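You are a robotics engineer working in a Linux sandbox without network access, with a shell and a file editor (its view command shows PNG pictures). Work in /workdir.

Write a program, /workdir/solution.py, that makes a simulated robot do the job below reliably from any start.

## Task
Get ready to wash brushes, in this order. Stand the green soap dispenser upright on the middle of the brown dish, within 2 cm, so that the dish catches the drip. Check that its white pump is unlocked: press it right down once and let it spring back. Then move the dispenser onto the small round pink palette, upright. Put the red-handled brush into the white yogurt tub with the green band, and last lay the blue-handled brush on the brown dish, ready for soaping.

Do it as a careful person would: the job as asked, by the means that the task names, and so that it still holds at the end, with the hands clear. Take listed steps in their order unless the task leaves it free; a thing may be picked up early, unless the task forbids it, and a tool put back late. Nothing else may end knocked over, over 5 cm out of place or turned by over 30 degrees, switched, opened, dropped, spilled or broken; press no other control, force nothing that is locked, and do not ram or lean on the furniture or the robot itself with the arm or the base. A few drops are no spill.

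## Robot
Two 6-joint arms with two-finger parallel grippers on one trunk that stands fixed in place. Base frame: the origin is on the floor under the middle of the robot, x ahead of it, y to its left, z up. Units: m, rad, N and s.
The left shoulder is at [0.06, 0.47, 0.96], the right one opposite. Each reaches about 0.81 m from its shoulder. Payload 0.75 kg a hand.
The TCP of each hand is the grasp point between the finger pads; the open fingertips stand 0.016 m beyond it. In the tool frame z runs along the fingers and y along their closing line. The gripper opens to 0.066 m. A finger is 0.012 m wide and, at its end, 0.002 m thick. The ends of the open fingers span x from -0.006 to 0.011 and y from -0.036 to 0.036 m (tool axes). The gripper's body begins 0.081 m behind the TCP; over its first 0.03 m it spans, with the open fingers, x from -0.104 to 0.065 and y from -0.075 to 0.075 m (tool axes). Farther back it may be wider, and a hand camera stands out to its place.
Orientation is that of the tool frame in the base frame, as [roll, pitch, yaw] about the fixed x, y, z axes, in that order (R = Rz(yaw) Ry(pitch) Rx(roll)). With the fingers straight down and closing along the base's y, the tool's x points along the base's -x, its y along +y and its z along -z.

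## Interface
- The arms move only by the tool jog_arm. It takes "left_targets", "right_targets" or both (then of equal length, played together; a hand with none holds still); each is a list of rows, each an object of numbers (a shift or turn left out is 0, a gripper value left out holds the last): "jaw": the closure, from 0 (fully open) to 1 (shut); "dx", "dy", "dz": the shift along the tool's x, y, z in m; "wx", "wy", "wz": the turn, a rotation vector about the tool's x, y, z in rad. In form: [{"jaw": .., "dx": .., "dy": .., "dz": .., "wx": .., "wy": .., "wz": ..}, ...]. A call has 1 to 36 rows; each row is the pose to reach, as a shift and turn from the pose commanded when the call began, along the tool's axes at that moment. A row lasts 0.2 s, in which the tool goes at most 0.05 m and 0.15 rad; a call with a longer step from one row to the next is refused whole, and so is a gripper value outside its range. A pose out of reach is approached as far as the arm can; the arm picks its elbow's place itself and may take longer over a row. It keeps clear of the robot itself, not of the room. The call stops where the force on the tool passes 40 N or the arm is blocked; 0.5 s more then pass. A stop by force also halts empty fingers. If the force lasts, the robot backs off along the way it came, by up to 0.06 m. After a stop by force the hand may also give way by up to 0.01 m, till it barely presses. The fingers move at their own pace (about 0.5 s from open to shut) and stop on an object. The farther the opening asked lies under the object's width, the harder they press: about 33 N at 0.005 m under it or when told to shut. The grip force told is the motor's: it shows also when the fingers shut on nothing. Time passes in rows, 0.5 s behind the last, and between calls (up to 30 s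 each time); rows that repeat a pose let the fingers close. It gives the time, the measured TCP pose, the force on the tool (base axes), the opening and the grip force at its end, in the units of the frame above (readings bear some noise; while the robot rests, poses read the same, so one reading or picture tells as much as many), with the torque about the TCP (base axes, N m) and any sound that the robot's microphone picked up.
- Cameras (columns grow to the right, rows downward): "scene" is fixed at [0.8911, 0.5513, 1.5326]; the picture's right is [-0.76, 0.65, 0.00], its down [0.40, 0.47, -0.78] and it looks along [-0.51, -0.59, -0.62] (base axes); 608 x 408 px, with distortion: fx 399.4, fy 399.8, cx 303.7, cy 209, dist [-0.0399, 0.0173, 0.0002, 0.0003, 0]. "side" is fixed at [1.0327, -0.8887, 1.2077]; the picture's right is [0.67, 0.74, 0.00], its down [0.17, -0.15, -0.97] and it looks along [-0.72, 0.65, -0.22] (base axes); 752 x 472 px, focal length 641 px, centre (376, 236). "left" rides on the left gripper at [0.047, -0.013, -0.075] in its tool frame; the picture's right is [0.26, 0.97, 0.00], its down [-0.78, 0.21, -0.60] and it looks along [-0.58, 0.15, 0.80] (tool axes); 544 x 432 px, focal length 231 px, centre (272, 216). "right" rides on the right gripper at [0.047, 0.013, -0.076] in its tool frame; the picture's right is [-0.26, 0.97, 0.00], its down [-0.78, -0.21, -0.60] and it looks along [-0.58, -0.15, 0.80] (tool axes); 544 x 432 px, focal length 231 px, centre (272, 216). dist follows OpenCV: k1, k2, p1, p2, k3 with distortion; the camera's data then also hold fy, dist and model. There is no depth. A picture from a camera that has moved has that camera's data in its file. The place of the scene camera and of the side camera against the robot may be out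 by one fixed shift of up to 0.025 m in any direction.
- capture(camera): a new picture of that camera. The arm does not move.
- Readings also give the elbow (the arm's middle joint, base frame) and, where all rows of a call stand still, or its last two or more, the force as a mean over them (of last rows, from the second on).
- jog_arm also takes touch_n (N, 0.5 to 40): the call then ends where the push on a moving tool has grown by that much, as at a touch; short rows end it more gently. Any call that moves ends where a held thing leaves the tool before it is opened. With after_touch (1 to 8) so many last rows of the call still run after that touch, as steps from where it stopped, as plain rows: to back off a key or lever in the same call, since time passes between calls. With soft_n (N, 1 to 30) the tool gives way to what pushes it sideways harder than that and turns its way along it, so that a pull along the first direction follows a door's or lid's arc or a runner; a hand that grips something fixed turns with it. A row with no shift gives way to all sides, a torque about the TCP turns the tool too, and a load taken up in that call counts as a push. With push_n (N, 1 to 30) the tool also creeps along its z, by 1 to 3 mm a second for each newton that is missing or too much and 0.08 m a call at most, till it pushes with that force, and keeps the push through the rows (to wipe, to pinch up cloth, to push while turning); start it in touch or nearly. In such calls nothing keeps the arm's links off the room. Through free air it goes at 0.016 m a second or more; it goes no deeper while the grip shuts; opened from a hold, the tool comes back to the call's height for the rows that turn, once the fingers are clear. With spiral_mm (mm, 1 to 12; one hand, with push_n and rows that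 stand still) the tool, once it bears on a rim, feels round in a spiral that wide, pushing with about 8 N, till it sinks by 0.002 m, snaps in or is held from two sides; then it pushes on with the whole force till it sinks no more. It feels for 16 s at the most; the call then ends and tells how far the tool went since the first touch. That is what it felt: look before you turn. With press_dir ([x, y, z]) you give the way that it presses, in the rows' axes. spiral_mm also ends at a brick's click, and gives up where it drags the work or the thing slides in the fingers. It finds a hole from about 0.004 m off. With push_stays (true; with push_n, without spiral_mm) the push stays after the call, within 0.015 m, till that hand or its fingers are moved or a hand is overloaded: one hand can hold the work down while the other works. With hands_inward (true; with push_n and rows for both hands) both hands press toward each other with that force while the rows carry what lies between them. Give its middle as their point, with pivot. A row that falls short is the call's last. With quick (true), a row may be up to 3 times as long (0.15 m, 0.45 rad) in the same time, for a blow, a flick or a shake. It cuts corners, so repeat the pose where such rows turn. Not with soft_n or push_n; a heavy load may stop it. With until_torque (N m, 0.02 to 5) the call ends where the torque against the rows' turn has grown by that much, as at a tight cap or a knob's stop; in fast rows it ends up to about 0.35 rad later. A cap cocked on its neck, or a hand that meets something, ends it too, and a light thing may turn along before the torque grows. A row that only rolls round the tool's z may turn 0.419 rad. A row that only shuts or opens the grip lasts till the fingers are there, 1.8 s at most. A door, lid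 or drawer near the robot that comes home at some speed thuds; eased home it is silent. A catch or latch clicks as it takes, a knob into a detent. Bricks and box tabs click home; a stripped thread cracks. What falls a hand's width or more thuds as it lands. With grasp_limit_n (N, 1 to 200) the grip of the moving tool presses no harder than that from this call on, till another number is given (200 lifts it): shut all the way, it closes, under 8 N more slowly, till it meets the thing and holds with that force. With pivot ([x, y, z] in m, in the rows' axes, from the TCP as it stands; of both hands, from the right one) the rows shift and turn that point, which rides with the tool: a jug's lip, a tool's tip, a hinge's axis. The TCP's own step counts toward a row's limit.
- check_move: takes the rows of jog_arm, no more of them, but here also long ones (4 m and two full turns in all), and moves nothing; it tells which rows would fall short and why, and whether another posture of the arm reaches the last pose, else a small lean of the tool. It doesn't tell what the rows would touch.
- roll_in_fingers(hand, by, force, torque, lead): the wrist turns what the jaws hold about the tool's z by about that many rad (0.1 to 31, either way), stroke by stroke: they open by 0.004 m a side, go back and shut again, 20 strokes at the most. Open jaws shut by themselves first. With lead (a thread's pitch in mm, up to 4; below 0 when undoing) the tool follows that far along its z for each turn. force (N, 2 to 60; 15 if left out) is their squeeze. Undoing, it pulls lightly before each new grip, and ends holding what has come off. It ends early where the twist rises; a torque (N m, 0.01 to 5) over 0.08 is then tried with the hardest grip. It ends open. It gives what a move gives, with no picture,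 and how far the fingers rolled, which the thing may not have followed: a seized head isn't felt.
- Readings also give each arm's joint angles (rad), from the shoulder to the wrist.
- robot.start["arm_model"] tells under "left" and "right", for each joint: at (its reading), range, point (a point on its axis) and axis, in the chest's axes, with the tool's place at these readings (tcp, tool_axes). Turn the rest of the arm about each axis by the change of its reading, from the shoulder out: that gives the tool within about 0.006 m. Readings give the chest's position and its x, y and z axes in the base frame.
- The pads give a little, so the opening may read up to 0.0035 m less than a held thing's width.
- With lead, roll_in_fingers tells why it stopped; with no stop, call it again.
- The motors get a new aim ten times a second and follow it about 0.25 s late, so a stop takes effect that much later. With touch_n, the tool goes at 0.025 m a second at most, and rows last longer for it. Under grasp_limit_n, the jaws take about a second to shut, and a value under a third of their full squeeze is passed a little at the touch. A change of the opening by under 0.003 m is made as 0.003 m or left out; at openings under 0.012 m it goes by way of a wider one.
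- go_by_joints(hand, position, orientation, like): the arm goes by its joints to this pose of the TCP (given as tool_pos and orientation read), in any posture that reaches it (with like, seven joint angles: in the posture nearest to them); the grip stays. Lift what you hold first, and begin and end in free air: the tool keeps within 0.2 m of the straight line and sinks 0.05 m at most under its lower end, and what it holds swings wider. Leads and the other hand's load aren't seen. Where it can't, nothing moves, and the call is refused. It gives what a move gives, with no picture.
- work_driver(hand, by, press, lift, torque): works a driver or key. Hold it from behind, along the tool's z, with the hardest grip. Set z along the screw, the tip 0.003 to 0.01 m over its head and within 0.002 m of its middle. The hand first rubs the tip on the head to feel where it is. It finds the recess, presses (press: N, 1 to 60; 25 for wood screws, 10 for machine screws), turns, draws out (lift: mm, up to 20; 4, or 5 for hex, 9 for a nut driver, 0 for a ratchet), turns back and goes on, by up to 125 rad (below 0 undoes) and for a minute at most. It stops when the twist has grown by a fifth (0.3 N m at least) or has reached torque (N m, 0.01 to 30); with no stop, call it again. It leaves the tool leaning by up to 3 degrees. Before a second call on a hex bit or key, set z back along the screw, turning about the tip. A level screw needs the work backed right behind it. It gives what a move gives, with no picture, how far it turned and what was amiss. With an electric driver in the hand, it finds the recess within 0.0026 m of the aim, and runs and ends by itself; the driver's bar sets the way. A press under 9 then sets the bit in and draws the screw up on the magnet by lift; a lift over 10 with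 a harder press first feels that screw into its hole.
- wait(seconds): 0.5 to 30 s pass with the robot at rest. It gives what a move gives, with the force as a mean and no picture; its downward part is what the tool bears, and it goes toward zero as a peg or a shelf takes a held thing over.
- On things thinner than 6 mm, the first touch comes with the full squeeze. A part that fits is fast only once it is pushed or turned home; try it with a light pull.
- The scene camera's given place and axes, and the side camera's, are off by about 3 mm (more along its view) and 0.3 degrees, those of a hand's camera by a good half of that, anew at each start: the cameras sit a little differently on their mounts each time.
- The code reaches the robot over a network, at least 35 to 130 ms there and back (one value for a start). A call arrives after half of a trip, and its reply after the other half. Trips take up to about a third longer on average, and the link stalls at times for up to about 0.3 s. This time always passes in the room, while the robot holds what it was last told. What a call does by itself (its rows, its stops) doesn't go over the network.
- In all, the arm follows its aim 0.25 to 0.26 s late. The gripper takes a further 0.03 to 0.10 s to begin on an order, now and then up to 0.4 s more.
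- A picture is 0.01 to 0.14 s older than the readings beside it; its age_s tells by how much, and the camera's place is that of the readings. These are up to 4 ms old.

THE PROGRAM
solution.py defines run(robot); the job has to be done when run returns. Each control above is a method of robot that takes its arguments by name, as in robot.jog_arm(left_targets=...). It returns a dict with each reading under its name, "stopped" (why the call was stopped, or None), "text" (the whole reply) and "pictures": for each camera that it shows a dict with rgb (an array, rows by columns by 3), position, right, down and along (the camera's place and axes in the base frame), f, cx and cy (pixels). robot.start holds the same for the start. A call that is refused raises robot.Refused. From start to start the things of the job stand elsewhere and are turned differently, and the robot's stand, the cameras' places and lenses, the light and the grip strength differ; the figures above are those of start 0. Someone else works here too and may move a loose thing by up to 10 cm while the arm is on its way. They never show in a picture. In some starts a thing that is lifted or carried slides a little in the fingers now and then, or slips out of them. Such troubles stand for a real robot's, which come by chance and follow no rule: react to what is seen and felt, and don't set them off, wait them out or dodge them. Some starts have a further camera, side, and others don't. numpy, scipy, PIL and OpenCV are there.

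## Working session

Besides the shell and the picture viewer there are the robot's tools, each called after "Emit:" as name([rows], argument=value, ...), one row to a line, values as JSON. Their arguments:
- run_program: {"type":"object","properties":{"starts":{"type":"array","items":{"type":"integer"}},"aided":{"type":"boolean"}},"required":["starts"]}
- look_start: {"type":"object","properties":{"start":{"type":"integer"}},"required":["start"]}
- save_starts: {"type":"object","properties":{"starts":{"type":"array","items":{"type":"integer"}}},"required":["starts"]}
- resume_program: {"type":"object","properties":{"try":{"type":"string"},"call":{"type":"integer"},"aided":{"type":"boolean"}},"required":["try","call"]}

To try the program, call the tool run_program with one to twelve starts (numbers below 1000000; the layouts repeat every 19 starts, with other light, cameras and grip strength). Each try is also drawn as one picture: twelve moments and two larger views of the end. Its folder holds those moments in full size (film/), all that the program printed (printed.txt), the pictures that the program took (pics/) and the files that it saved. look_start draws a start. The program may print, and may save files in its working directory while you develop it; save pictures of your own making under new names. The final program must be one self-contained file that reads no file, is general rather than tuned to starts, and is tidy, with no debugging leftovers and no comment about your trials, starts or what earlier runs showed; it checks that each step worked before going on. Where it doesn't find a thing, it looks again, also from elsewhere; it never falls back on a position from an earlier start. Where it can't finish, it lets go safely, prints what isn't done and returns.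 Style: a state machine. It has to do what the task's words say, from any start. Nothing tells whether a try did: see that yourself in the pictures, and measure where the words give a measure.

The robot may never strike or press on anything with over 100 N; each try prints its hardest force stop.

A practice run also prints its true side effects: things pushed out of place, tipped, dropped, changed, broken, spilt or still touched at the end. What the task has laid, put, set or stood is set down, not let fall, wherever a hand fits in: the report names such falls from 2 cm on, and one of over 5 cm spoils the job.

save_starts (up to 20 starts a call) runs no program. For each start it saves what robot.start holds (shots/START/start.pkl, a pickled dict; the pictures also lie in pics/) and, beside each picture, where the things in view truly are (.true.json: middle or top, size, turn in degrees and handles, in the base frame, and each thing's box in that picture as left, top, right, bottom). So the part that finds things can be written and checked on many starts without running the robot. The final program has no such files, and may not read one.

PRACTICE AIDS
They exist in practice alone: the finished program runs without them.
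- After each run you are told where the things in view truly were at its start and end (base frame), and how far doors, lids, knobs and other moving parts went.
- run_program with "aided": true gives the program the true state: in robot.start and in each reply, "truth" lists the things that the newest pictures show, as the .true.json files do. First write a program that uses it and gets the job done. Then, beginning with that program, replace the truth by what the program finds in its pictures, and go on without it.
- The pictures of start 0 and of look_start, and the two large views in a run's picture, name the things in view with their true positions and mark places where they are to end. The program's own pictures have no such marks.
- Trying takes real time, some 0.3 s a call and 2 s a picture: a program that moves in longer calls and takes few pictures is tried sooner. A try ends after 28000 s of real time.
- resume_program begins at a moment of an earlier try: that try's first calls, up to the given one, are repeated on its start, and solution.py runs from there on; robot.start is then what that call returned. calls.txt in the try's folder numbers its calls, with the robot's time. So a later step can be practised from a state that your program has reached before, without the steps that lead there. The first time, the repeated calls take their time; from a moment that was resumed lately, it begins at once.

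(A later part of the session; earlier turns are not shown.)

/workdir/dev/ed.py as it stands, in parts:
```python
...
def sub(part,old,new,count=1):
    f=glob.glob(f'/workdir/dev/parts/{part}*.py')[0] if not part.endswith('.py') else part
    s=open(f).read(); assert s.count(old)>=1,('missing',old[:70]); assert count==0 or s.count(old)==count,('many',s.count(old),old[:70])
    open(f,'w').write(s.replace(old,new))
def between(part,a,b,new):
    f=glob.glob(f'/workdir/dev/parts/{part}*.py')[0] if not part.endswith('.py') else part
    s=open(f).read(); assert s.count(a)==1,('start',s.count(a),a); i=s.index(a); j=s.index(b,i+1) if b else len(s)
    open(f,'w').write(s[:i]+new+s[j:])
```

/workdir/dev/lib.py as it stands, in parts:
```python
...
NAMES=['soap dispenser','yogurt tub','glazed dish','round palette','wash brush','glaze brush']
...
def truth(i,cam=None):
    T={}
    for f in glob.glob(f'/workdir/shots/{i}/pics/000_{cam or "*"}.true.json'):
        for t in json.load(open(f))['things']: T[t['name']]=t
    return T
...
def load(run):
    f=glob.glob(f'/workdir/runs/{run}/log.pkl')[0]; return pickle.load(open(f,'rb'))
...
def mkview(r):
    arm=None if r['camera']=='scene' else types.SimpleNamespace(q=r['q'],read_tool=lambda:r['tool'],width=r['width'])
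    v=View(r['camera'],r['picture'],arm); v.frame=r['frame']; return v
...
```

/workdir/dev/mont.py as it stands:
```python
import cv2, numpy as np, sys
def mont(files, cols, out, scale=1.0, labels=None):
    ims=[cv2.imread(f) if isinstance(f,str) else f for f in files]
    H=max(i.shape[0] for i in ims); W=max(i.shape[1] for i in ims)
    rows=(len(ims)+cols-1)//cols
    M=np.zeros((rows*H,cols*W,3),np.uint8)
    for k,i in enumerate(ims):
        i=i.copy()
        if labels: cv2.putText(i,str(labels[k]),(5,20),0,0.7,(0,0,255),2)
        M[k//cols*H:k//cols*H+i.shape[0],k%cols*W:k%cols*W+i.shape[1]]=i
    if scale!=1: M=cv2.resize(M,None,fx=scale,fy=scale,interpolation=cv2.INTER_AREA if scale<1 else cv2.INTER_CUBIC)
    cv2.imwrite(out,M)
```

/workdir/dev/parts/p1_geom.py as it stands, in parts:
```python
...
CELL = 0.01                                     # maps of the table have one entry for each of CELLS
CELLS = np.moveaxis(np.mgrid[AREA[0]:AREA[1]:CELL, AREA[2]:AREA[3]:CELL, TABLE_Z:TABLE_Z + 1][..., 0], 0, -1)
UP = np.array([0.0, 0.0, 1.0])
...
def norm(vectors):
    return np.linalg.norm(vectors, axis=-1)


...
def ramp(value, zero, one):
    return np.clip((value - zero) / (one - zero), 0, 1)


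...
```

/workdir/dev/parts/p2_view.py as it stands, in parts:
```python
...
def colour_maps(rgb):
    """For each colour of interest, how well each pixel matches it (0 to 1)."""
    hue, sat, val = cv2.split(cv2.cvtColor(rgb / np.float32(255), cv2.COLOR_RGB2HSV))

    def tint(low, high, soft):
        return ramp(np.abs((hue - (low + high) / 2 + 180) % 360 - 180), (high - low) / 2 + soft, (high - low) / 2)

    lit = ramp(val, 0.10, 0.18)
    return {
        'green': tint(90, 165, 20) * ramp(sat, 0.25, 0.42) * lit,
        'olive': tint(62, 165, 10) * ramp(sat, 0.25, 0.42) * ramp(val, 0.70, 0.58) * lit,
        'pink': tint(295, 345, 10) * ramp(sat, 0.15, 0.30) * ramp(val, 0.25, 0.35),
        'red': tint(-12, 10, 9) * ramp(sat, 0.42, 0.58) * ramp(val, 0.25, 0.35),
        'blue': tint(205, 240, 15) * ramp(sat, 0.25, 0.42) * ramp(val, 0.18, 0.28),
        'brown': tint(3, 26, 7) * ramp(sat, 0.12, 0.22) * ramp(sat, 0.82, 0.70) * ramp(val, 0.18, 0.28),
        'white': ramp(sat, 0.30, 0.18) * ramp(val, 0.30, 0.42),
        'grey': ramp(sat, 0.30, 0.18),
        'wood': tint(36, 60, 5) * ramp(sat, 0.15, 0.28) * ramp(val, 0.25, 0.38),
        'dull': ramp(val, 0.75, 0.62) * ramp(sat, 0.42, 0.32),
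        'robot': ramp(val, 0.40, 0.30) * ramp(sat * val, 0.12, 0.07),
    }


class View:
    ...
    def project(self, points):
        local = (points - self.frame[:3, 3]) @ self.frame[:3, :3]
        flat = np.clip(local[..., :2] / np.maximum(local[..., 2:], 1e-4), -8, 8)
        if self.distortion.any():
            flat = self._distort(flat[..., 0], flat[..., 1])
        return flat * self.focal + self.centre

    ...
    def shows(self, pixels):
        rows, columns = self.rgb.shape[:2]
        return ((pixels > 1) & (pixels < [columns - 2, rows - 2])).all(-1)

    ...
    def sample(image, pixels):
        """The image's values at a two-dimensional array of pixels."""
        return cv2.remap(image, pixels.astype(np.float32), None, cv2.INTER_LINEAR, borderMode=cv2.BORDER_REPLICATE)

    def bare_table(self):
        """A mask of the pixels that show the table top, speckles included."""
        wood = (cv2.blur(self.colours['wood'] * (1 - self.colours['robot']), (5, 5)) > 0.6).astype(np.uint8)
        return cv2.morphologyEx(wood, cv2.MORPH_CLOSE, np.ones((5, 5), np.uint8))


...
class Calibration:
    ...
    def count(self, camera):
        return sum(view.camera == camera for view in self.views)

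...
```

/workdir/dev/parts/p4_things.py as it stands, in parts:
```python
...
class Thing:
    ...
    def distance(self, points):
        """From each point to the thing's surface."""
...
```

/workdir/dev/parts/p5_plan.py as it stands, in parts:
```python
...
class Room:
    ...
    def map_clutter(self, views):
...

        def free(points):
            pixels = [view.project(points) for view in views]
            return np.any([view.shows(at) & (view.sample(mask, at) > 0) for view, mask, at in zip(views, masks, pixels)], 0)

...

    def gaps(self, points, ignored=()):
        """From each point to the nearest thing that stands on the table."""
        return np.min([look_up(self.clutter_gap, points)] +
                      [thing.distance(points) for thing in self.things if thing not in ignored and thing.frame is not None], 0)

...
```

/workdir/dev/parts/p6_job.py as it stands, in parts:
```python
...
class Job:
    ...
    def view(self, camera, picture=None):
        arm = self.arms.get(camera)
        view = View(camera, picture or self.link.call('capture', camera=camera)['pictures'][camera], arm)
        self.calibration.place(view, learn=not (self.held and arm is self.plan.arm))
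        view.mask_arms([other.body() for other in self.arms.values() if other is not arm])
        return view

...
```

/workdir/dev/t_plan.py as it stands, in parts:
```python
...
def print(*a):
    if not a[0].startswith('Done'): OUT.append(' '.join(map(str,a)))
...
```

```bash
cd /workdir/dev; cat parts/p3_arm.py; cat dbg.py drop.py lib.py cl.py mkset.py sm.py
```

```text
# ---------------------------------------------------------------- moving the arms

class Link:
    """The robot's controls and its latest readings."""

    def __init__(self, robot):
        self.robot, self.readings = robot, dict(robot.start)

    def call(self, control, **arguments):
        reply = getattr(self.robot, control)(**arguments)
        self.readings.update(reply)
        return reply


class Arm:
    """Drives one arm along paths of joint readings, leading each joint by what friction and sag take."""

    MAX_ROWS = 36
    LEARNING_RATE = np.array([0.2, 0.5, 0.4, 0.15, 0.3, 0.15])
    SHOULDER_LEADS = (-0.0038, -0.002)                              # further lead for each N m of the links' weight
    STIFFNESS = np.array([200, 195, 420, 70, 100, 50])              # N m for each rad of lead

    def __init__(self, link, hand):
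        self.link, self.hand = link, hand
        self.kinematics = Kinematics(link.readings['arm_model'][hand], link.readings['chest position'])
        self.command, self.command_known = self.read_tool(), False
        # How far the command has to lead each joint when it moves down (first row) or up its range.
        self.leads = np.array([[-2.5, -11, -15, -2.5, -5, -3], [2.5, 10, 2, 2, 1.5, 3]]) / 1000
        self.rising = np.ones(6, int)
        self.load = 0.0                                             # the upward force that the tool is to exert
        self.side = np.sign(self.kinematics.shoulder[1])
        self.rest = np.array([-0.3 * self.side, -0.3, 1.6, 0, 1.5, 0])

    def reading(self, name):
        return self.link.readings[f'{self.hand}_{name}']

    def read_tool(self):
        return pose(Rotation.from_euler('xyz', self.reading('orientation')).as_matrix(), self.reading('tool_pos'))

    @property
    def q(self):
        return self.kinematics.ideal_joints(self.read_tool(), self.reading('joint angles')[5] < 0)

    @property
    def tool(self):
        return self.kinematics.tool(self.q)

    @property
    def width(self):
        return self.reading('grip_width')

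    def body(self):
        return self.kinematics.body(self.q, self.width)

    def send(self, commands, widths=()):
        """Jog through commanded tool frames, split into as many rows and calls as they need.

        widths are the openings of the fingers in the first rows; the last one stays.
        """
        jaws = [{'jaw': float(np.clip(1 - width / OPENING, 0, 1))} for width in widths] or [{}]
        frames = [self.command]
        for command in commands:
            last = frames[-1]
            step = gap(last, command)
            count = int(max(norm(step[:3]) / 0.048, norm(step[3:]) / 0.135)) + 1
            frames += [nudged(last, step * k / count) for k in range(1, count)] + [command]
        del frames[0]
        while frames:
            steps = [gap(np.eye(4), inverse(self.command) @ frame) for frame in frames[:self.MAX_ROWS]]
            rows = [dict(zip(('dx', 'dy', 'dz', 'wx', 'wy', 'wz'), step.tolist()), **jaws[min(k, len(jaws) - 1)])
                    for k, step in enumerate(itertools.takewhile(lambda s: norm(s[3:]) < 1.5, steps))]
            reply = self.link.call('jog_arm', **{f'{self.hand}_targets': rows})
            self.command, frames, jaws = frames[len(rows) - 1], frames[len(rows):], jaws[-1:]
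            if reply['stopped'] or 'out of reach' in reply['text']:
                self.command, self.command_known = self.read_tool(), False
                reason = reply['stopped'] or 'out of reach'
                raise (ForceStop if 'force on the tool' in reason else Setback)(reason)

    def _command_for(self, q):
        lead = self.leads[self.rising, range(6)] + self.load * self.kinematics.levers(q) / self.STIFFNESS
        lead[1] += self.SHOULDER_LEADS[self.rising[1]] * self.kinematics.loads(q)[0]
        return self.kinematics.chain(q + lead)[2]

    def synchronise(self):
        """Give the arm an absolute command for where it is, so that later relative ones are exact."""
        command = self._command_for(self.q)
        self.link.call('go_by_joints', hand=self.hand, position=command[:3, 3].tolist(),
                       orientation=Rotation.from_matrix(command[:3, :3]).as_euler('xyz').tolist(),
                       like=list(self.reading('joint angles')))
        self.command, self.command_known = command, True

    def follow(self, path, pace=0.03, learn=True, width=None):
        """Move through joint readings, at most at pace (m a row). Only moves in free air may learn the leads.

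        With the elbow nearly straight, friction alone reads as a large force and may stop the arm:
        it then goes on, as long as it gets further.
        """
        for attempts_left in reversed(range(10)):
            before = self.q
            try:
                self._glide(path, pace, width)
                break
            except ForceStop:
                if not attempts_left or self.q[2] > 1.2 or np.abs(self.q - before).max() < 0.003:
                    raise
                path, pace = path[min(norm(path - self.q).argmin() + 1, len(path) - 1):], min(pace, 0.02)
        if learn:
            self.leads[self.rising, range(6)] += np.clip(path[-1] - self.q, -0.012, 0.012) * self.LEARNING_RATE
            self.leads.sort(axis=0)

    def _glide(self, path, pace, width):
        if not self.command_known:
            self.synchronise()
        start = self.q
        path = np.vstack([start, path])
        frames = [self.kinematics.chain(q)[2] for q in path]
        steps = np.array([gap(a, b) for a, b in zip(frames, frames[1:])])
        lengths = np.max([norm(steps[:, :3]), 0.25 * norm(steps[:, 3:]), 0.15 * np.abs(np.diff(path, axis=0)).max(1),
                          0.5 * np.abs(np.diff(path[:, 2])) * ramp(path[1:, 2], 1.3, 0.9)], 0)
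        covered = np.r_[0, np.cumsum(lengths + 1e-6)]
        for count in range(2, 1000):
            speeds = np.minimum(1, np.minimum(np.arange(count) + 0.7, np.arange(count)[::-1] + 0.4) / 3)
            if speeds.sum() * pace >= covered[-1]:
                break
        rows = np.transpose([np.interp(np.cumsum(speeds) / speeds.sum() * covered[-1], covered, q) for q in path.T])
        commands, turning_point = [], start
        for q in rows:
            self.rising = np.where(np.abs(q - turning_point) > 0.001, q > turning_point, self.rising)
            turning_point = np.where(self.rising, np.maximum(q, turning_point), np.minimum(q, turning_point))
            commands.append(self._command_for(q))
        self.send(commands, [] if width is None else [width])

    def line(self, tool, pace=0.012, **options):
        """Move the tool straight to a frame."""
        path = self.kinematics.line(self.tool, tool)
        if path is None:
            raise Setback(f'the {self.hand} arm has no straight way')
        self.follow(path[1:], pace, **options)

    def settle(self, tool, tolerance=0.0015, **options):
        """Move straight to a frame, and correct what is left sideways."""
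        self.line(tool, **options)
        for _ in range(3):
            miss = gap(self.tool, tool)
            if norm(miss[:2]) < tolerance and abs(miss[2]) < 2 * tolerance and norm(miss[3:]) < 8 * tolerance:
                return
            self.line(tool)

    def bear_down(self, tool, force):
        """Go on downward toward a frame with a force. The joints keep the leads of the way down."""
        self.load = -force
        self.send([self._command_for(self.kinematics.joints(tool))] * 2)

    def ease_off(self):
        """Rise a little while the fingertips bear on something: there they would jam as they shut."""
        for _ in range(4):
            if self.reading('ft_force')[2] > 11:
                self.line(shifted(self.tool, 0.0012 * UP), learn=False)

    def grip(self, width, squeeze=False):
        """Bring the fingers gently to an opening, and then shut them hard if they are to squeeze."""
        widths = [*np.linspace(self.width, width, int(abs(width - self.width) / 0.008) + 2)[1:]] + [0 if squeeze else width] * 3
        self.send([self.command] * len(widths), widths)




import pickle, time, builtins
LOG=[]; TRUE={}; JOB=[]
NAMES={'soap dispenser':'soap dispenser','yogurt tub':'yogurt tub','brown dish':'glazed dish','pink palette':'round palette','red brush':'wash brush','blue brush':'glaze brush'}
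NOTE=open('notes.txt','w')
np.set_printoptions(precision=4,suppress=True,linewidth=200)
def note(*a): builtins.print(len(LOG)-1,*a,file=NOTE,flush=True)
def print(*a):
    note('PRINT',*a)
    if not a[0].startswith('Done'): builtins.print(len(LOG)-1,*a)
def mm(v): return '('+' '.join('%.1f'%(x*1e3) for x in np.atleast_1d(v))+')'
_call=Link.call
def _logged(self,control,**k):
    r=_call(self,control,**k); LOG.append((control,k,r))
    for t in [t for t in r.get('truth',[]) if t['name'] in NAMES.values() or 'pump' in t['name']] if control=='capture' else []:
        o=TRUE.get(t['name']); TRUE[t['name']]=t
        if o and (norm(np.subtract(o['centre'],t['centre']))>.0025 and 'pump' not in t['name'] or abs((o.get('now') or 0)-(t.get('now') or 0))>.0002): note('    TRUE',t['name'],t['centre'],t.get('yaw'),t.get('tilt'),t.get('foot_top_z'),t.get('now'))
    for l in r['text'].split('\n'):
        if r.get('stopped') and 'stop' in l.lower() or 'sound' in l.lower() or 'hear' in l.lower(): note('   TEXT',l[:200])
    return r
Link.call=_logged
def _wrap(cls,name,before=None,after=None):
    f=getattr(cls,name)
    def g(self,*a,**k):
        if before: before(self,*a,**k)
        r=f(self,*a,**k)
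        if after: after(self,r,*a,**k)
        return r
    setattr(cls,name,g)
for _s in State:
    if _s.name!='END': _wrap(Job,_s.name.lower(),before=lambda self,n=_s.name: (note('STATE',n,'t=%.0f cpu=%.0f wall=%.0f'%(self.link.readings['t'],time.process_time(),time.time()-T0)),SNAP.append((len(LOG)-1,n,[t.frame for t in self.things]))))
SNAP=[]
def _found(self,r,fit):
    g=fit.grade
    t=TRUE.get(NAMES[self.name]); s=''
    SNAP.append((len(LOG)-1,self.name,self.frame))
    if self.frame is not None:
        c=apply(self.frame,(0,0,{'s':.0685,'y':.064,'p':.006}.get(self.name[0],.013*('dish' in self.name))))
        s='%s yaw %.0f tilt %.1f'%(mm(c),heading(self.frame[:,0])/DEG,np.arccos(min(1,self.frame[2,2]))/DEG)
        if t: s+=' err %s tyaw %s ttilt %s'%(mm(c-t['centre']),t['yaw'],t['tilt'])
    note('  find',self.name,'%.2f'%g,'' if self.seen else 'UNSEEN',s)
_wrap(Thing,'adopt',after=_found); _wrap(Load,'find_in_hand',before=lambda s,*a:setattr(s,'_b',s.frame),after=lambda s,g,*a:note('  in hand moved',mm(gap(s._b,s.frame))))
_wrap(Arm,'follow',after=lambda s,r,path,*a,**k: note('    move',s.hand[0],mm(s.tool[:3,3]),'miss',mm(gap(s.kinematics.tool(path[-1]),s.tool)),'F',s.reading('ft_force'),'load',s.load,'w',s.width))
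_wrap(Arm,'bear_down',after=lambda s,r,tool,f: note('    move',s.hand[0],mm(s.tool[:3,3]),'miss',mm(gap(tool,s.tool)),'F',s.reading('ft_force'),'load',s.load,'w',s.width))
_wrap(Arm,'grip',after=lambda s,r,*a,**k: note('    grip',s.hand[0],s.width,s.reading('grasp_force'),mm(s.tool[:3,3]),np.round(s.q,2)))
_wrap(Job,'choose',after=lambda s,r: s.plan and r.name in('TAKE','PRESS') and note('  plan',s.plan.arm.hand,'grasp',mm(s.plan.grasp[:3,3]),np.round(s.plan.grasp[:3,2],2),'goal',mm(s.plan.goal[:3,3]),np.round(s.plan.approach[-1],2),np.round(s.plan.retreat[0],2)))
CPU=[time.process_time()]
def _dog(*a,**k):
    if time.process_time()-CPU[0]>400 or len(LOG)>900: raise RuntimeError('watchdog')
_wrap(Room,'gaps',before=_dog); _wrap(Kinematics,'loads',before=None) if 0 else None; _wrap(Link,'call',before=_dog,after=lambda *a,**k:CPU.__setitem__(0,time.process_time()))
import threading, faulthandler, os
def _kill():
    faulthandler.dump_traceback(NOTE); NOTE.flush(); pickle.dump(LOG,open('log.pkl','wb')); os._exit(3)
_T=threading.Timer(2700,_kill); _T.daemon=True; _T.start()
_run=run; T0=time.time()
def run(robot):
    LOG.append(('start',{},robot.start)); TRUE.update({t['name']:t for t in robot.start.get('truth',[])})
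    try: _run(robot)
    finally: note('END wall=%.0f'%(time.time()-T0)); pickle.dump(LOG,open('log.pkl','wb')); pickle.dump(SNAP,open('snap.pkl','wb'))

# test: let things go part way through a carry
_rng=None; DROPPED={}
def _carry(self):
    global _rng
    _rng=_rng or np.random.default_rng(int(abs(self.link.robot.start['left_tool_pos'][0])*1e5))
    note('STATE CARRY')
    key=self.step.words; arm=self.plan.arm
    if self.direct and DROPPED.get(key,0)<WHAT.get(self.held.name[:3],0):
        DROPPED[key]=DROPPED.get(key,0)+1
        P=self.plan.carry; d=np.array([norm((arm.kinematics.tool(q)@inverse(self.plan.grasp))[:2,3]-self.step.base.place[:2]) for q in P])
        want=_rng.uniform(*RANGE[self.held.name[:3]]); k=max(2,np.abs(d-want).argmin())
        arm.follow(P[:k+1],.02); arm.load=0; arm.send([arm.command]*3,[OPENING]); self._empty=True
        raise Setback('TEST drop at %.3f'%d[k])
    arm.follow(self.plan.carry,.02); return State.AIM
Job.carry=_carry
_he=Job.hand_is_empty
def _empty(self):
    e=getattr(self,'_empty',False); self._empty=False
    return e or _he(self)
Job.hand_is_empty=_empty
WHAT={'soa':1,'red':1,'blu':1}; RANGE={'soa':(.045,.085),'red':(.05,.13),'blu':(.04,.11)}
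import glob, pickle, json, time, sys, types
for _f in sorted(glob.glob('/workdir/dev/parts/p*.py')): exec(compile(open(_f).read(),_f,'exec'))
np.set_printoptions(precision=4,suppress=True,linewidth=170)
from mont import mont
NAMES=['soap dispenser','yogurt tub','glazed dish','round palette','wash brush','glaze brush']
def read_tool(r,h): return pose(Rotation.from_euler('xyz',r[h+'_orientation']).as_matrix(),r[h+'_tool_pos'])
def kins(s): return {h:Kinematics(s['arm_model'][h],s['chest position']) for h in HANDS}
def truth(i,cam=None):
    T={}
    for f in glob.glob(f'/workdir/shots/{i}/pics/000_{cam or "*"}.true.json'):
        for t in json.load(open(f))['things']: T[t['name']]=t
    return T
def shot(i): return pickle.load(open(f'/workdir/shots/{i}/start.pkl','rb'))
class Refused(Exception): pass
def job_of(start): return Job(types.SimpleNamespace(start=start,Refused=Refused))
def load(run):
    f=glob.glob(f'/workdir/runs/{run}/log.pkl')[0]; return pickle.load(open(f,'rb'))
def replay(run,upto=10**9):
    L=load(run); s=L[0][2]; J=job_of(s)
    V={(0,c):J.view(c,s['pictures'][c]) for c in ['scene','left','right']}
    for i,(n,k,r) in enumerate(L[:upto+1]):
        J.link.readings.update(r)
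        if n=='capture' and k['camera']!='side': V[i]=J.view(k['camera'],r['pictures'][k['camera']])
    return V,J,L
def overlay(parts,T,v,size=380,pad=8):
    e=outline(parts,T,v)
    if e is None: return np.zeros((size,size,3),np.uint8)
    px=e[1]; c=(px.min(0)+px.max(0))/2; r=(px.max(0)-px.min(0)).max()/2+pad; k=size/(2*r)
    A=np.array([[k,0,size/2-k*c[0]],[0,k,size/2-k*c[1]]])
    im=cv2.warpAffine(v.rgb[...,::-1].clip(0,255).astype(np.uint8),A,(size,size),flags=cv2.INTER_CUBIC)
    o,s,h=find_edges(parts,v,*e[1:],3)
    for p,n,oo,ss,hh in zip(px,e[2],o,s,h):
        cv2.circle(im,(A@np.r_[p,1]).round().astype(int),1,(255,0,255) if not hh else (255,255,0) if ss>.15 else (0,0,255),-1)
    return im
def true_frame(n,t):
    c=np.array(t['centre'],float); yaw=(t['yaw'] or 0)*DEG
    if 'brush' in n: return pose(rot_z(yaw)@rot_y(np.arcsin(min(1,max(0,(t['foot_top_z'][1]-t['foot_top_z'][0]-.012)/.188))) if t['tilt']>3 else 0),c)
    if n==NAMES[0]: return pose(rot_z(yaw+np.pi),c-.0685*UP)
    return pose(place=c-{'y':.064,'g':.013,'r':.006}[n[0]]*UP)
def mkview(r):
    arm=None if r['camera']=='scene' else types.SimpleNamespace(q=r['q'],read_tool=lambda:r['tool'],width=r['width'])
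    v=View(r['camera'],r['picture'],arm); v.frame=r['frame']; return v
def dataset(pat='*',states=None,calls=None):
    for f in sorted(glob.glob(f'/workdir/dev/data/{pat}.pkl')):
        D=pickle.load(open(f,'rb')); J=job_of(D['start']); run=f.split('/')[-1][:-4]
        for t,n in zip(J.things,NAMES): t.frame=true_frame(n,D['looks'][3]['truth'][n])
        V=[mkview(r) for l in D['looks'][:4] for r in l['views']]
        for t in J.things[4:]: t.map_decoys(V)
        for l in D['looks']:
            if states and l['state'][:2] not in states or calls and l['call'] not in calls: continue
            if l['state']=='PRESS' and len(l['views'])<3: continue
            for h,a in J.arms.items(): a.kinematics.errors[:]=l['errors'][h]
            for t,n in zip(J.things,NAMES): t.frame=true_frame(n,l['truth'][n]) if n in l['truth'] else None
            V=[mkview(r) for r in l['views']]
            for v,r in zip(V,l['views']):
                if hasattr(v,'mask_arms'): v.mask_arms([J.arms[h].kinematics.body(*r['qs'][h]) for h in HANDS if h!=v.camera])
            yield run,l,J,V
exec(open('lib.py').read())
ims=[];lab=[]
for f in sorted(glob.glob(f'data/{sys.argv[1]}.pkl')):
    D=pickle.load(open(f,'rb')); J=job_of(D['start']); V=[mkview(r) for l in D['looks'][:4] for r in l['views']]
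    for t,n in zip(J.things,NAMES): t.frame=true_frame(n,D['looks'][3]['truth'][n])
    if len(sys.argv)>2 and V[-1].camera=='scene': V=V[1:]
    J.room.map_clutter(V); h=(J.room.clutter_gap<-.012).sum(-1)
    im=cv2.applyColorMap((h*10).astype(np.uint8),cv2.COLORMAP_JET); im[h==0]=200; im[~J.room.table]=60
    for t in J.things: im[t.distance(CELLS+.005*UP)<.002]=(255,0,255)
    ims.append(cv2.resize(im[::-1,::-1],None,fx=2.3,fy=2.3,interpolation=cv2.INTER_NEAREST)); lab.append(f[5:-4].replace('_start','s'))
mont(ims,5,'/workdir/view/a.png',labels=lab)
"""Builds data/<run>.pkl: calibrated looks with truth."""
exec(open('lib.py').read())
import os
os.makedirs('data',exist_ok=True)
for d in sorted(sum([glob.glob(f'/workdir/runs/{a}*') for a in sys.argv[1:]],[])):
    run=d.split('/')[-1]
    if not os.path.exists(d+'/log.pkl') or os.path.exists(f'data/{run}.pkl'): continue
    L=load(run); s=L[0][2]
    if 'truth' not in s: continue
    S=pickle.load(open(d+'/snap.pkl','rb')); states=[(i,n) for i,n,_ in S if n.isupper()]
    J=job_of(s); T={t['name']:t for t in s['truth']}
    def rec(c,p):
        v=J.view(c,p); a=J.arms.get(c)
        return dict(camera=c,picture=p,q=a and a.q,tool=a and a.read_tool(),width=a and a.width,view=v,qs={h:(x.q,x.width) for h,x in J.arms.items()})
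    looks=[dict(call=0,state='START',views=[rec(c,s['pictures'][c]) for c in ['scene','left','right']],truth=dict(T))]
    prev=None
    def freeze(l):
        for v in l['views']:
            if 'view' in v: v['frame']=v.pop('view').frame.copy()
        l['errors']={h:a.kinematics.errors.copy() for h,a in J.arms.items()}
    for i,(n,k,r) in enumerate(L):
        J.link.readings.update(r)
        if n=='capture':
            st=[x for j,x in states if j<i][-1]
            if prev!='capture':
                if st!='CALIBRATE':
                    for l in looks:
                        if 'errors' not in l: freeze(l)
                looks.append(dict(call=i,state=st,views=[]))
            hold=[a for a in J.arms.values() if st in('CARRY','AIM') and a.width<.04]
            J.held=bool(hold); J.plan=hold and types.SimpleNamespace(arm=hold[0])
            T.update({t['name']:t for t in r['truth']})
            looks[-1]['views'].append(rec(k['camera'],r['pictures'][k['camera']])); looks[-1]['truth']=dict(T)
        prev=n
    for l in looks:
        if 'errors' not in l: freeze(l)
    pickle.dump(dict(start={k:v for k,v in s.items() if k!='pictures'},looks=looks),open(f'data/{run}.pkl','wb'))
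    print(run,len(looks),' '.join(f"{l['call']}{l['state'][:2]}" for l in looks[:0]),flush=True)
import sys,glob,re
for d in sorted(sum([glob.glob(f'/workdir/runs/{a}*') for a in sys.argv[1:]],[]),key=lambda d:(d.split('_')[0],int(d.split('start')[-1]))):
    try: L=open(d+'/notes.txt').read().split('\n')
    except OSError: continue
    st=''.join({'CALIBRATE':'','SEARCH':'?','CHOOSE':'','TAKE':'t','CARRY':'c','AIM':'a','SET_DOWN':'s','PRESS':'p','CHECK':'k','RECOVER':'R','GIVE_UP':'G'}[l.split()[2]] if ' STATE ' in l else '|' if 'PRINT Done' in l else l.split()[2][0].upper() if ' plan ' in l else '' for l in L)
    g={};bad=[]
    for l in L:
        m=re.match(r'(\d+) +find (\w+) \w+ (\S+) (UNSEEN)?',l)
        if m:
            e=re.search(r'err \((.*?)\)',l); e=max(abs(float(x)) for x in e[1].split()) if e else 0
            if m[4]: bad.append(f'{m[1]}:{m[2]}~{m[3]}')
            else: g.setdefault(m[2],[]).append(float(m[3]))
            if e>7 and not m[4]: bad.append(f'{m[1]}:{m[2]}ERR{e:.0f}@{m[3]}')
    print(d.split('/')[-1],st,L[-2].split()[-1],' '.join(f'{k[:2]}{min(v):.2f}' for k,v in g.items()))
    if bad: print('   ',' '.join(bad)[:330])
    for l in [l for l in L if 'PRINT' in l and 'Done' not in l or 'TEXT' in l and 'stop' not in l][:8]: print('   ',l[:170])
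```

```bash
cd /workdir/dev; cat > c2.py <<'E'
exec(open('lib.py').read())
D=pickle.load(open(glob.glob('data/012*17.pkl')[0],'rb')); V=[mkview(r) for l in D['looks'][:4] for r in l['views']]
ims=[]
for v in V:
    im=v.rgb[...,::-1].clip(0,255).astype(np.uint8).copy(); m=v.bare_table()
    c,_=cv2.findContours(m,cv2.RETR_LIST,cv2.CHAIN_APPROX_NONE); cv2.drawContours(im,c,-1,(255,0,255),1)
    ims.append(cv2.resize(im,(450,330)))
mont(ims[1:],3,'/workdir/view/a.png')
E
python c2.py
```

```text
(no output)
```

View /workdir/view/a.png

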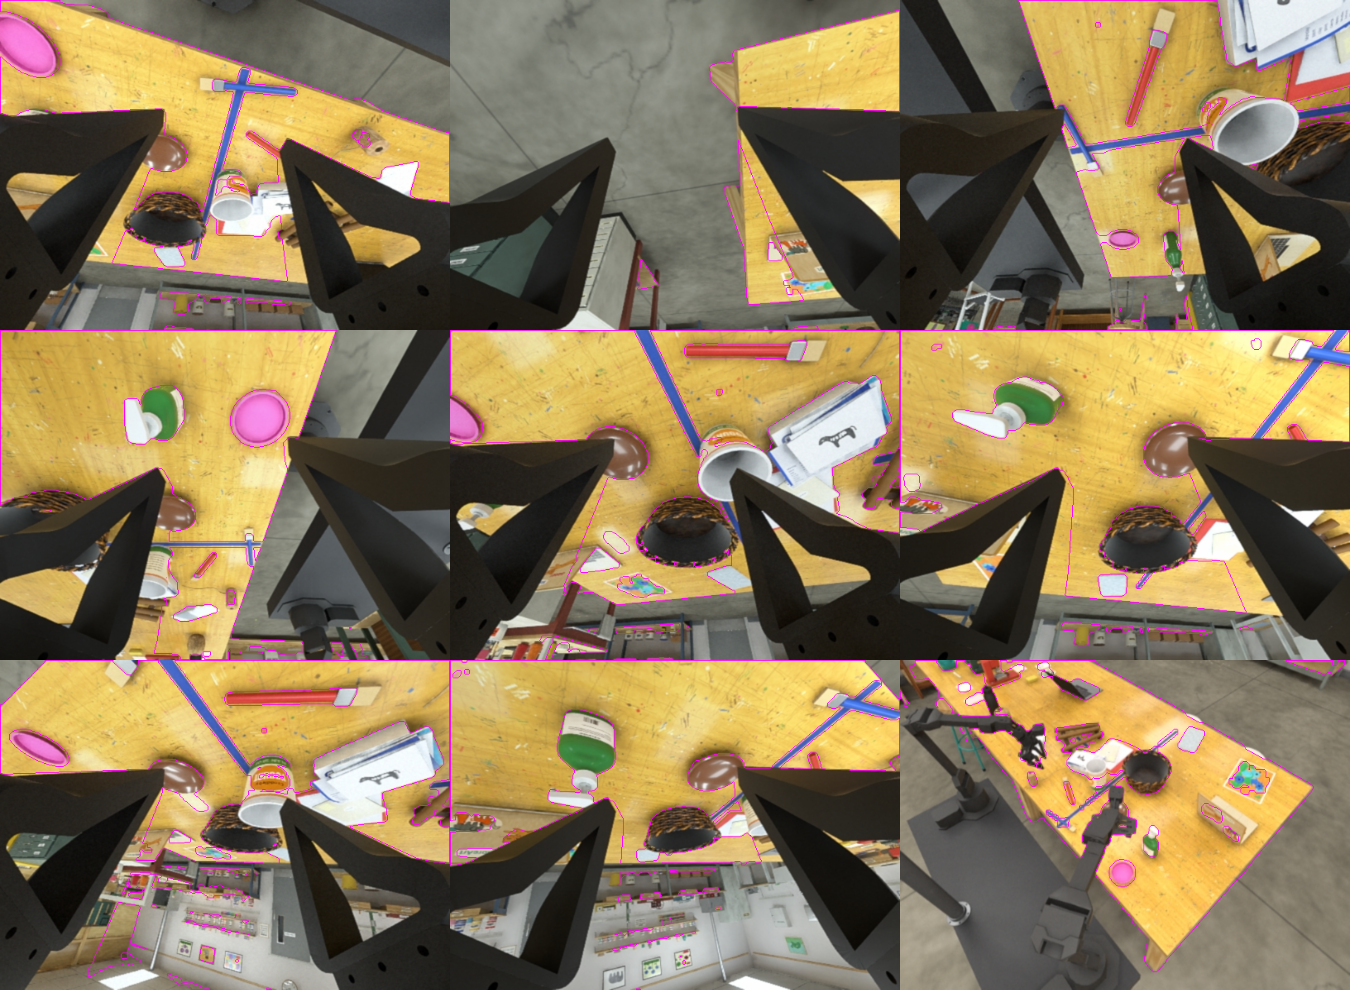

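```bash
cd /workdir/dev; cat > c3.py <<'E'
exec(open('lib.py').read())
R={}
for i in range(19):
    T=truth(i); T.update({k:v for k,v in truth(i+19).items() if k not in T})
    for n,t in T.items():
        if n in NAMES or 'centre' not in t or not t['centre']: continue
        c=np.array(t['centre'])
        if not(.2<c[0]<1 and abs(c[1])<.8 and c[2]>.77): continue
        d=min((norm(c[:2]-T[m]['centre'][:2]),m) for m in NAMES if m in T)
        R.setdefault(n,[]).append((round(d[0],2),d[1][:4],i,t.get('size')))
for n,v in R.items(): v.sort(key=lambda x:x[0]); print(n,v[0][3],[x[:3] for x in v[:4]])
E
python c3.py | sed 's/np.float64//g' | cut -c1-220
```

```text
soap dispenser pump None [((0.01), 'soap', 0), ((0.01), 'soap', 1), ((0.01), 'soap', 2), ((0.01), 'soap', 3)]
string spool [0.046, 0.046, 0.076] [((0.15), 'wash', 2), ((0.2), 'wash', 1), ((0.23), 'wash', 11), ((0.23), 'wash', 16)]
twine offcut None [((0.2), 'wash', 18)]
```

```bash
cd /workdir/dev; cat > c4.py <<'E'
exec(open('lib.py').read())
ims=[];lab=[]
for f in sorted(glob.glob('data/*.pkl'))[::2]:
    D=pickle.load(open(f,'rb')); T=D['looks'][3]['truth']
    if 'string spool' not in T: continue
    c=np.array(T['string spool']['centre']); V=[mkview(r) for l in D['looks'][:4] for r in l['views']]
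    k=0
    for v in V:
        p=v.project(c); d=(c-v.frame[:3,3])@v.frame[:3,2]
        if d>0 and v.shows(p) and v.colours['robot'][int(p[1]),int(p[0])]<.5 and k<4:
            k+=1
            r=.08*v.focal[0]/d; s=80/r; A=np.array([[s,0,80-s*p[0]],[0,s,80-s*p[1]]])
            im=cv2.warpAffine(v.rgb[...,::-1].clip(0,255).astype(np.uint8),A,(160,160)); m=cv2.warpAffine(v.bare_table(),A,(160,160))
            h=cv2.cvtColor(im/np.float32(255),cv2.COLOR_BGR2HSV); a=np.median(h[70:90,70:90].reshape(-1,3),0)
            H=cv2.cvtColor(v.rgb/np.float32(255),cv2.COLOR_RGB2HSV); b=np.median(H[v.bare_table()>0],0)
            cv2.drawContours(im,cv2.findContours(m,cv2.RETR_LIST,cv2.CHAIN_APPROX_NONE)[0],-1,(255,0,255),1)
            ims.append(im); lab.append('%d/%d %.2f'%(a[0],b[0],a[2]/b[2]))
mont(ims,8,'/workdir/view/a.png',labels=lab)
E
python c4.py
```

```text
(no output)
```

View /workdir/view/a.png

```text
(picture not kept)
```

```bash
cd /workdir/dev; cat ed.py; grep -n "bare_table\|colour_maps" parts/*.py *.py | head -20
```

```text
import glob
def sub(part,old,new,count=1):
    f=glob.glob(f'/workdir/dev/parts/{part}*.py')[0] if not part.endswith('.py') else part
    s=open(f).read(); assert s.count(old)>=1,('missing',old[:70]); assert count==0 or s.count(old)==count,('many',s.count(old),old[:70])
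    open(f,'w').write(s.replace(old,new))
def between(part,a,b,new):
    f=glob.glob(f'/workdir/dev/parts/{part}*.py')[0] if not part.endswith('.py') else part
    s=open(f).read(); assert s.count(a)==1,('start',s.count(a),a); i=s.index(a); j=s.index(b,i+1) if b else len(s)
    open(f,'w').write(s[:i]+new+s[j:])
parts/p2_view.py:3:def colour_maps(rgb):
parts/p2_view.py:32:        self.colours = colour_maps(self.rgb)
parts/p2_view.py:86:    def bare_table(self):
parts/p2_view.py:144:        bare = view.sample(cv2.erode(view.bare_table(), np.ones((5, 5), np.uint8)), pixels) > 0
parts/p5_plan.py:15:        masks = [view.bare_table() for view in views]
c2.py:5:    im=v.rgb[...,::-1].clip(0,255).astype(np.uint8).copy(); m=v.bare_table()
c4.py:13:            im=cv2.warpAffine(v.rgb[...,::-1].clip(0,255).astype(np.uint8),A,(160,160)); m=cv2.warpAffine(v.bare_table(),A,(160,160))
c4.py:15:            H=cv2.cvtColor(v.rgb/np.float32(255),cv2.COLOR_RGB2HSV); b=np.median(H[v.bare_table()>0],0)
t4.py:7:    bare = view.sample(cv2.erode(view.bare_table(), np.ones((5, 5), np.uint8)), pixels) > 0
```

```bash
cd /workdir/dev; cp -r parts parts_v2; cat > x.py <<'E'
from ed import *
sub('p2',"""    lit = ramp(val, 0.10, 0.18)
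""","""    lit = ramp(val, 0.10, 0.18)
    wood = tint(36, 60, 5) * ramp(sat, 0.15, 0.28) * ramp(val, 0.25, 0.38)
    table_hue = min(47, np.median(np.r_[hue[(wood > 0.5) & (val < 0.96)], 42]))
""")
sub('p2',"""        'wood': tint(36, 60, 5) * ramp(sat, 0.15, 0.28) * ramp(val, 0.25, 0.38),
""","""        'wood': wood,
        'table': wood * tint(float(table_hue) - 3, 70, 4),
""")
sub('p2',"""        wood = (cv2.blur(self.colours['wood'] * (1 - self.colours['robot']), (5, 5)) > 0.6).astype(np.uint8)
        return cv2.morphologyEx(wood,""","""        bare = (cv2.blur(self.colours['table'] * (1 - self.colours['robot']), (5, 5)) > 0.6).astype(np.uint8)
        return cv2.morphologyEx(bare,""")
between('p5',"        def free(points):","    def gaps(",'''        def count(points, maps):
            pixels = [view.project(points) for view in views]
            return np.sum([view.shows(at) & (view.sample(image, at) > 0.5) for view, image, at in zip(views, maps, pixels)], 0)

        bare, in_sight = count(CELLS, masks), count(CELLS, [1 - view.colours['robot'] for view in views])
        corners = cv2.convexHull(np.argwhere(ndimage.binary_opening(bare > 1, np.ones((8, 8))))[:, ::-1].astype(np.int32))
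        self.table = cv2.fillConvexPoly(np.zeros(bare.shape, np.uint8), corners, 1) > 0
        unknown = np.all([thing.distance(CELLS) > 0.015 for thing in self.things], 0)
        covered = ndimage.binary_opening(self.table & unknown & (bare == 0) & (in_sight > 1), np.ones((3, 3)))
        solid = np.zeros(self.clutter_gap.shape, bool)
        if covered.any():
            columns = CELLS[covered][:, None] + np.arange(self.LEVELS)[:, None] * CELL * UP
            solid[covered, :self.LEVELS] = np.cumsum(count(columns, masks), axis=1) == 0
            self.clutter_gap = (ndimage.distance_transform_edt(~solid) - 1.5) * CELL

''')
sub('cl.py',"    ims.append(","""    if 'string spool' in D['looks'][3]['truth']: cv2.circle(im,((np.array(D['looks'][3]['truth']['string spool']['centre'])-CELLS[0,0])[1::-1]/CELL).round().astype(int),6,(0,0,0),1)
    ims.append(""")
E
python x.py; python cl.py '*' 1
```

```text
(no output)
```

View /workdir/view/a.png

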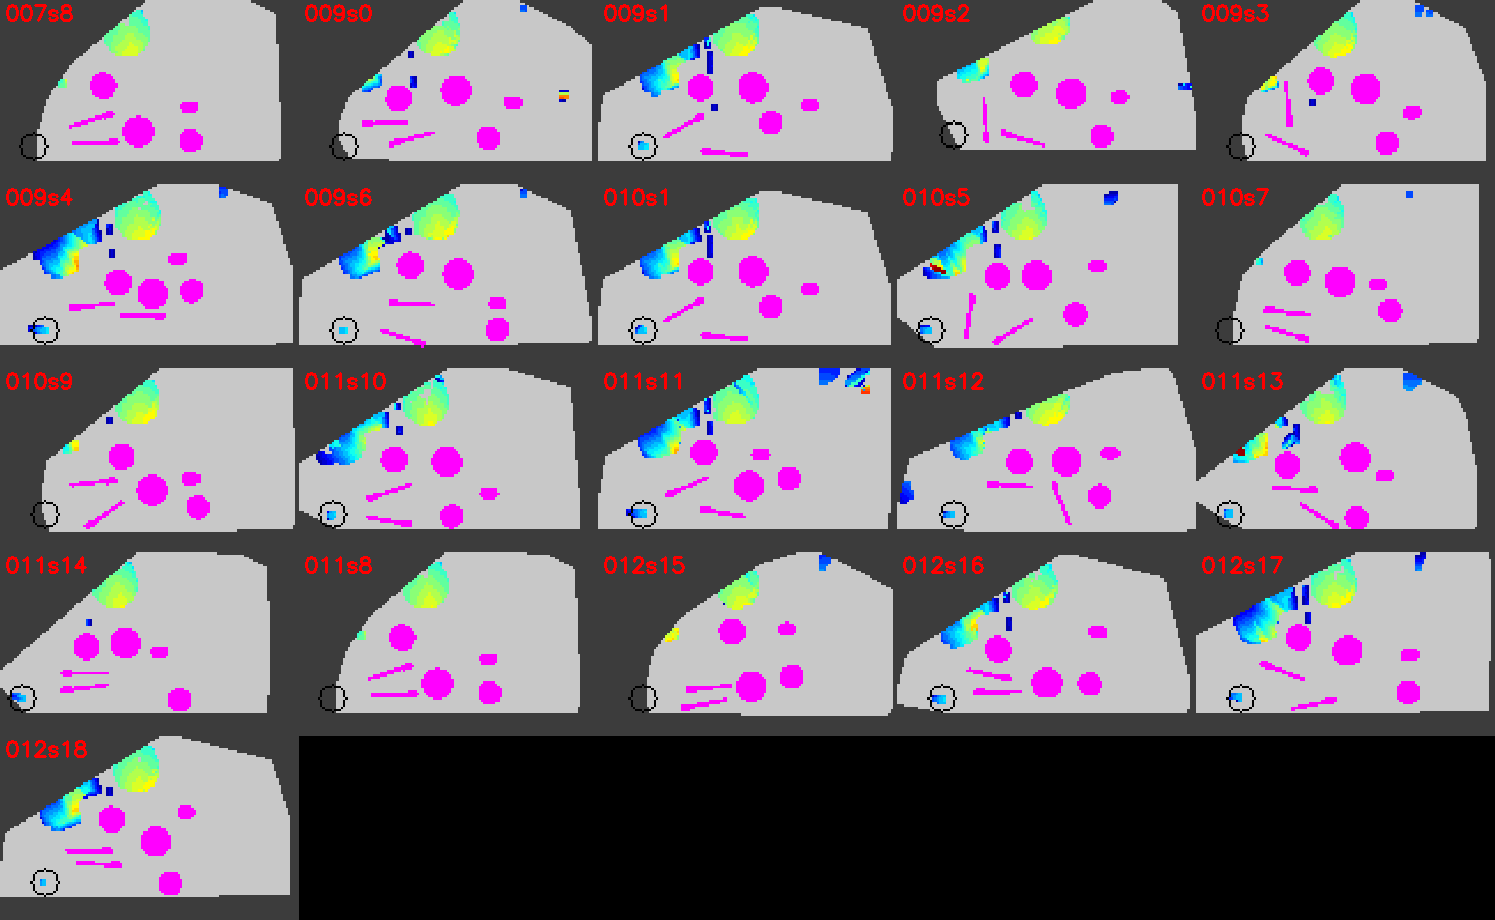

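```bash
cd /workdir/dev; cat > x.py <<'E'
from ed import *
between('p5',"        bare, in_sight = count(","        unknown =",'''        bare, in_sight = count(CELLS, masks) > 0, count(CELLS, [1 - view.colours['robot'] for view in views]) > 1
        self.table = np.outer(bare.mean(1) > 0.3, bare.mean(0) > 0.15)
''')
sub('p5',"self.table & unknown & (bare == 0) & (in_sight > 1)","self.table & in_sight & unknown & ~bare")
E
python x.py; python cl.py '*' 1
```

```text
(no output)
```

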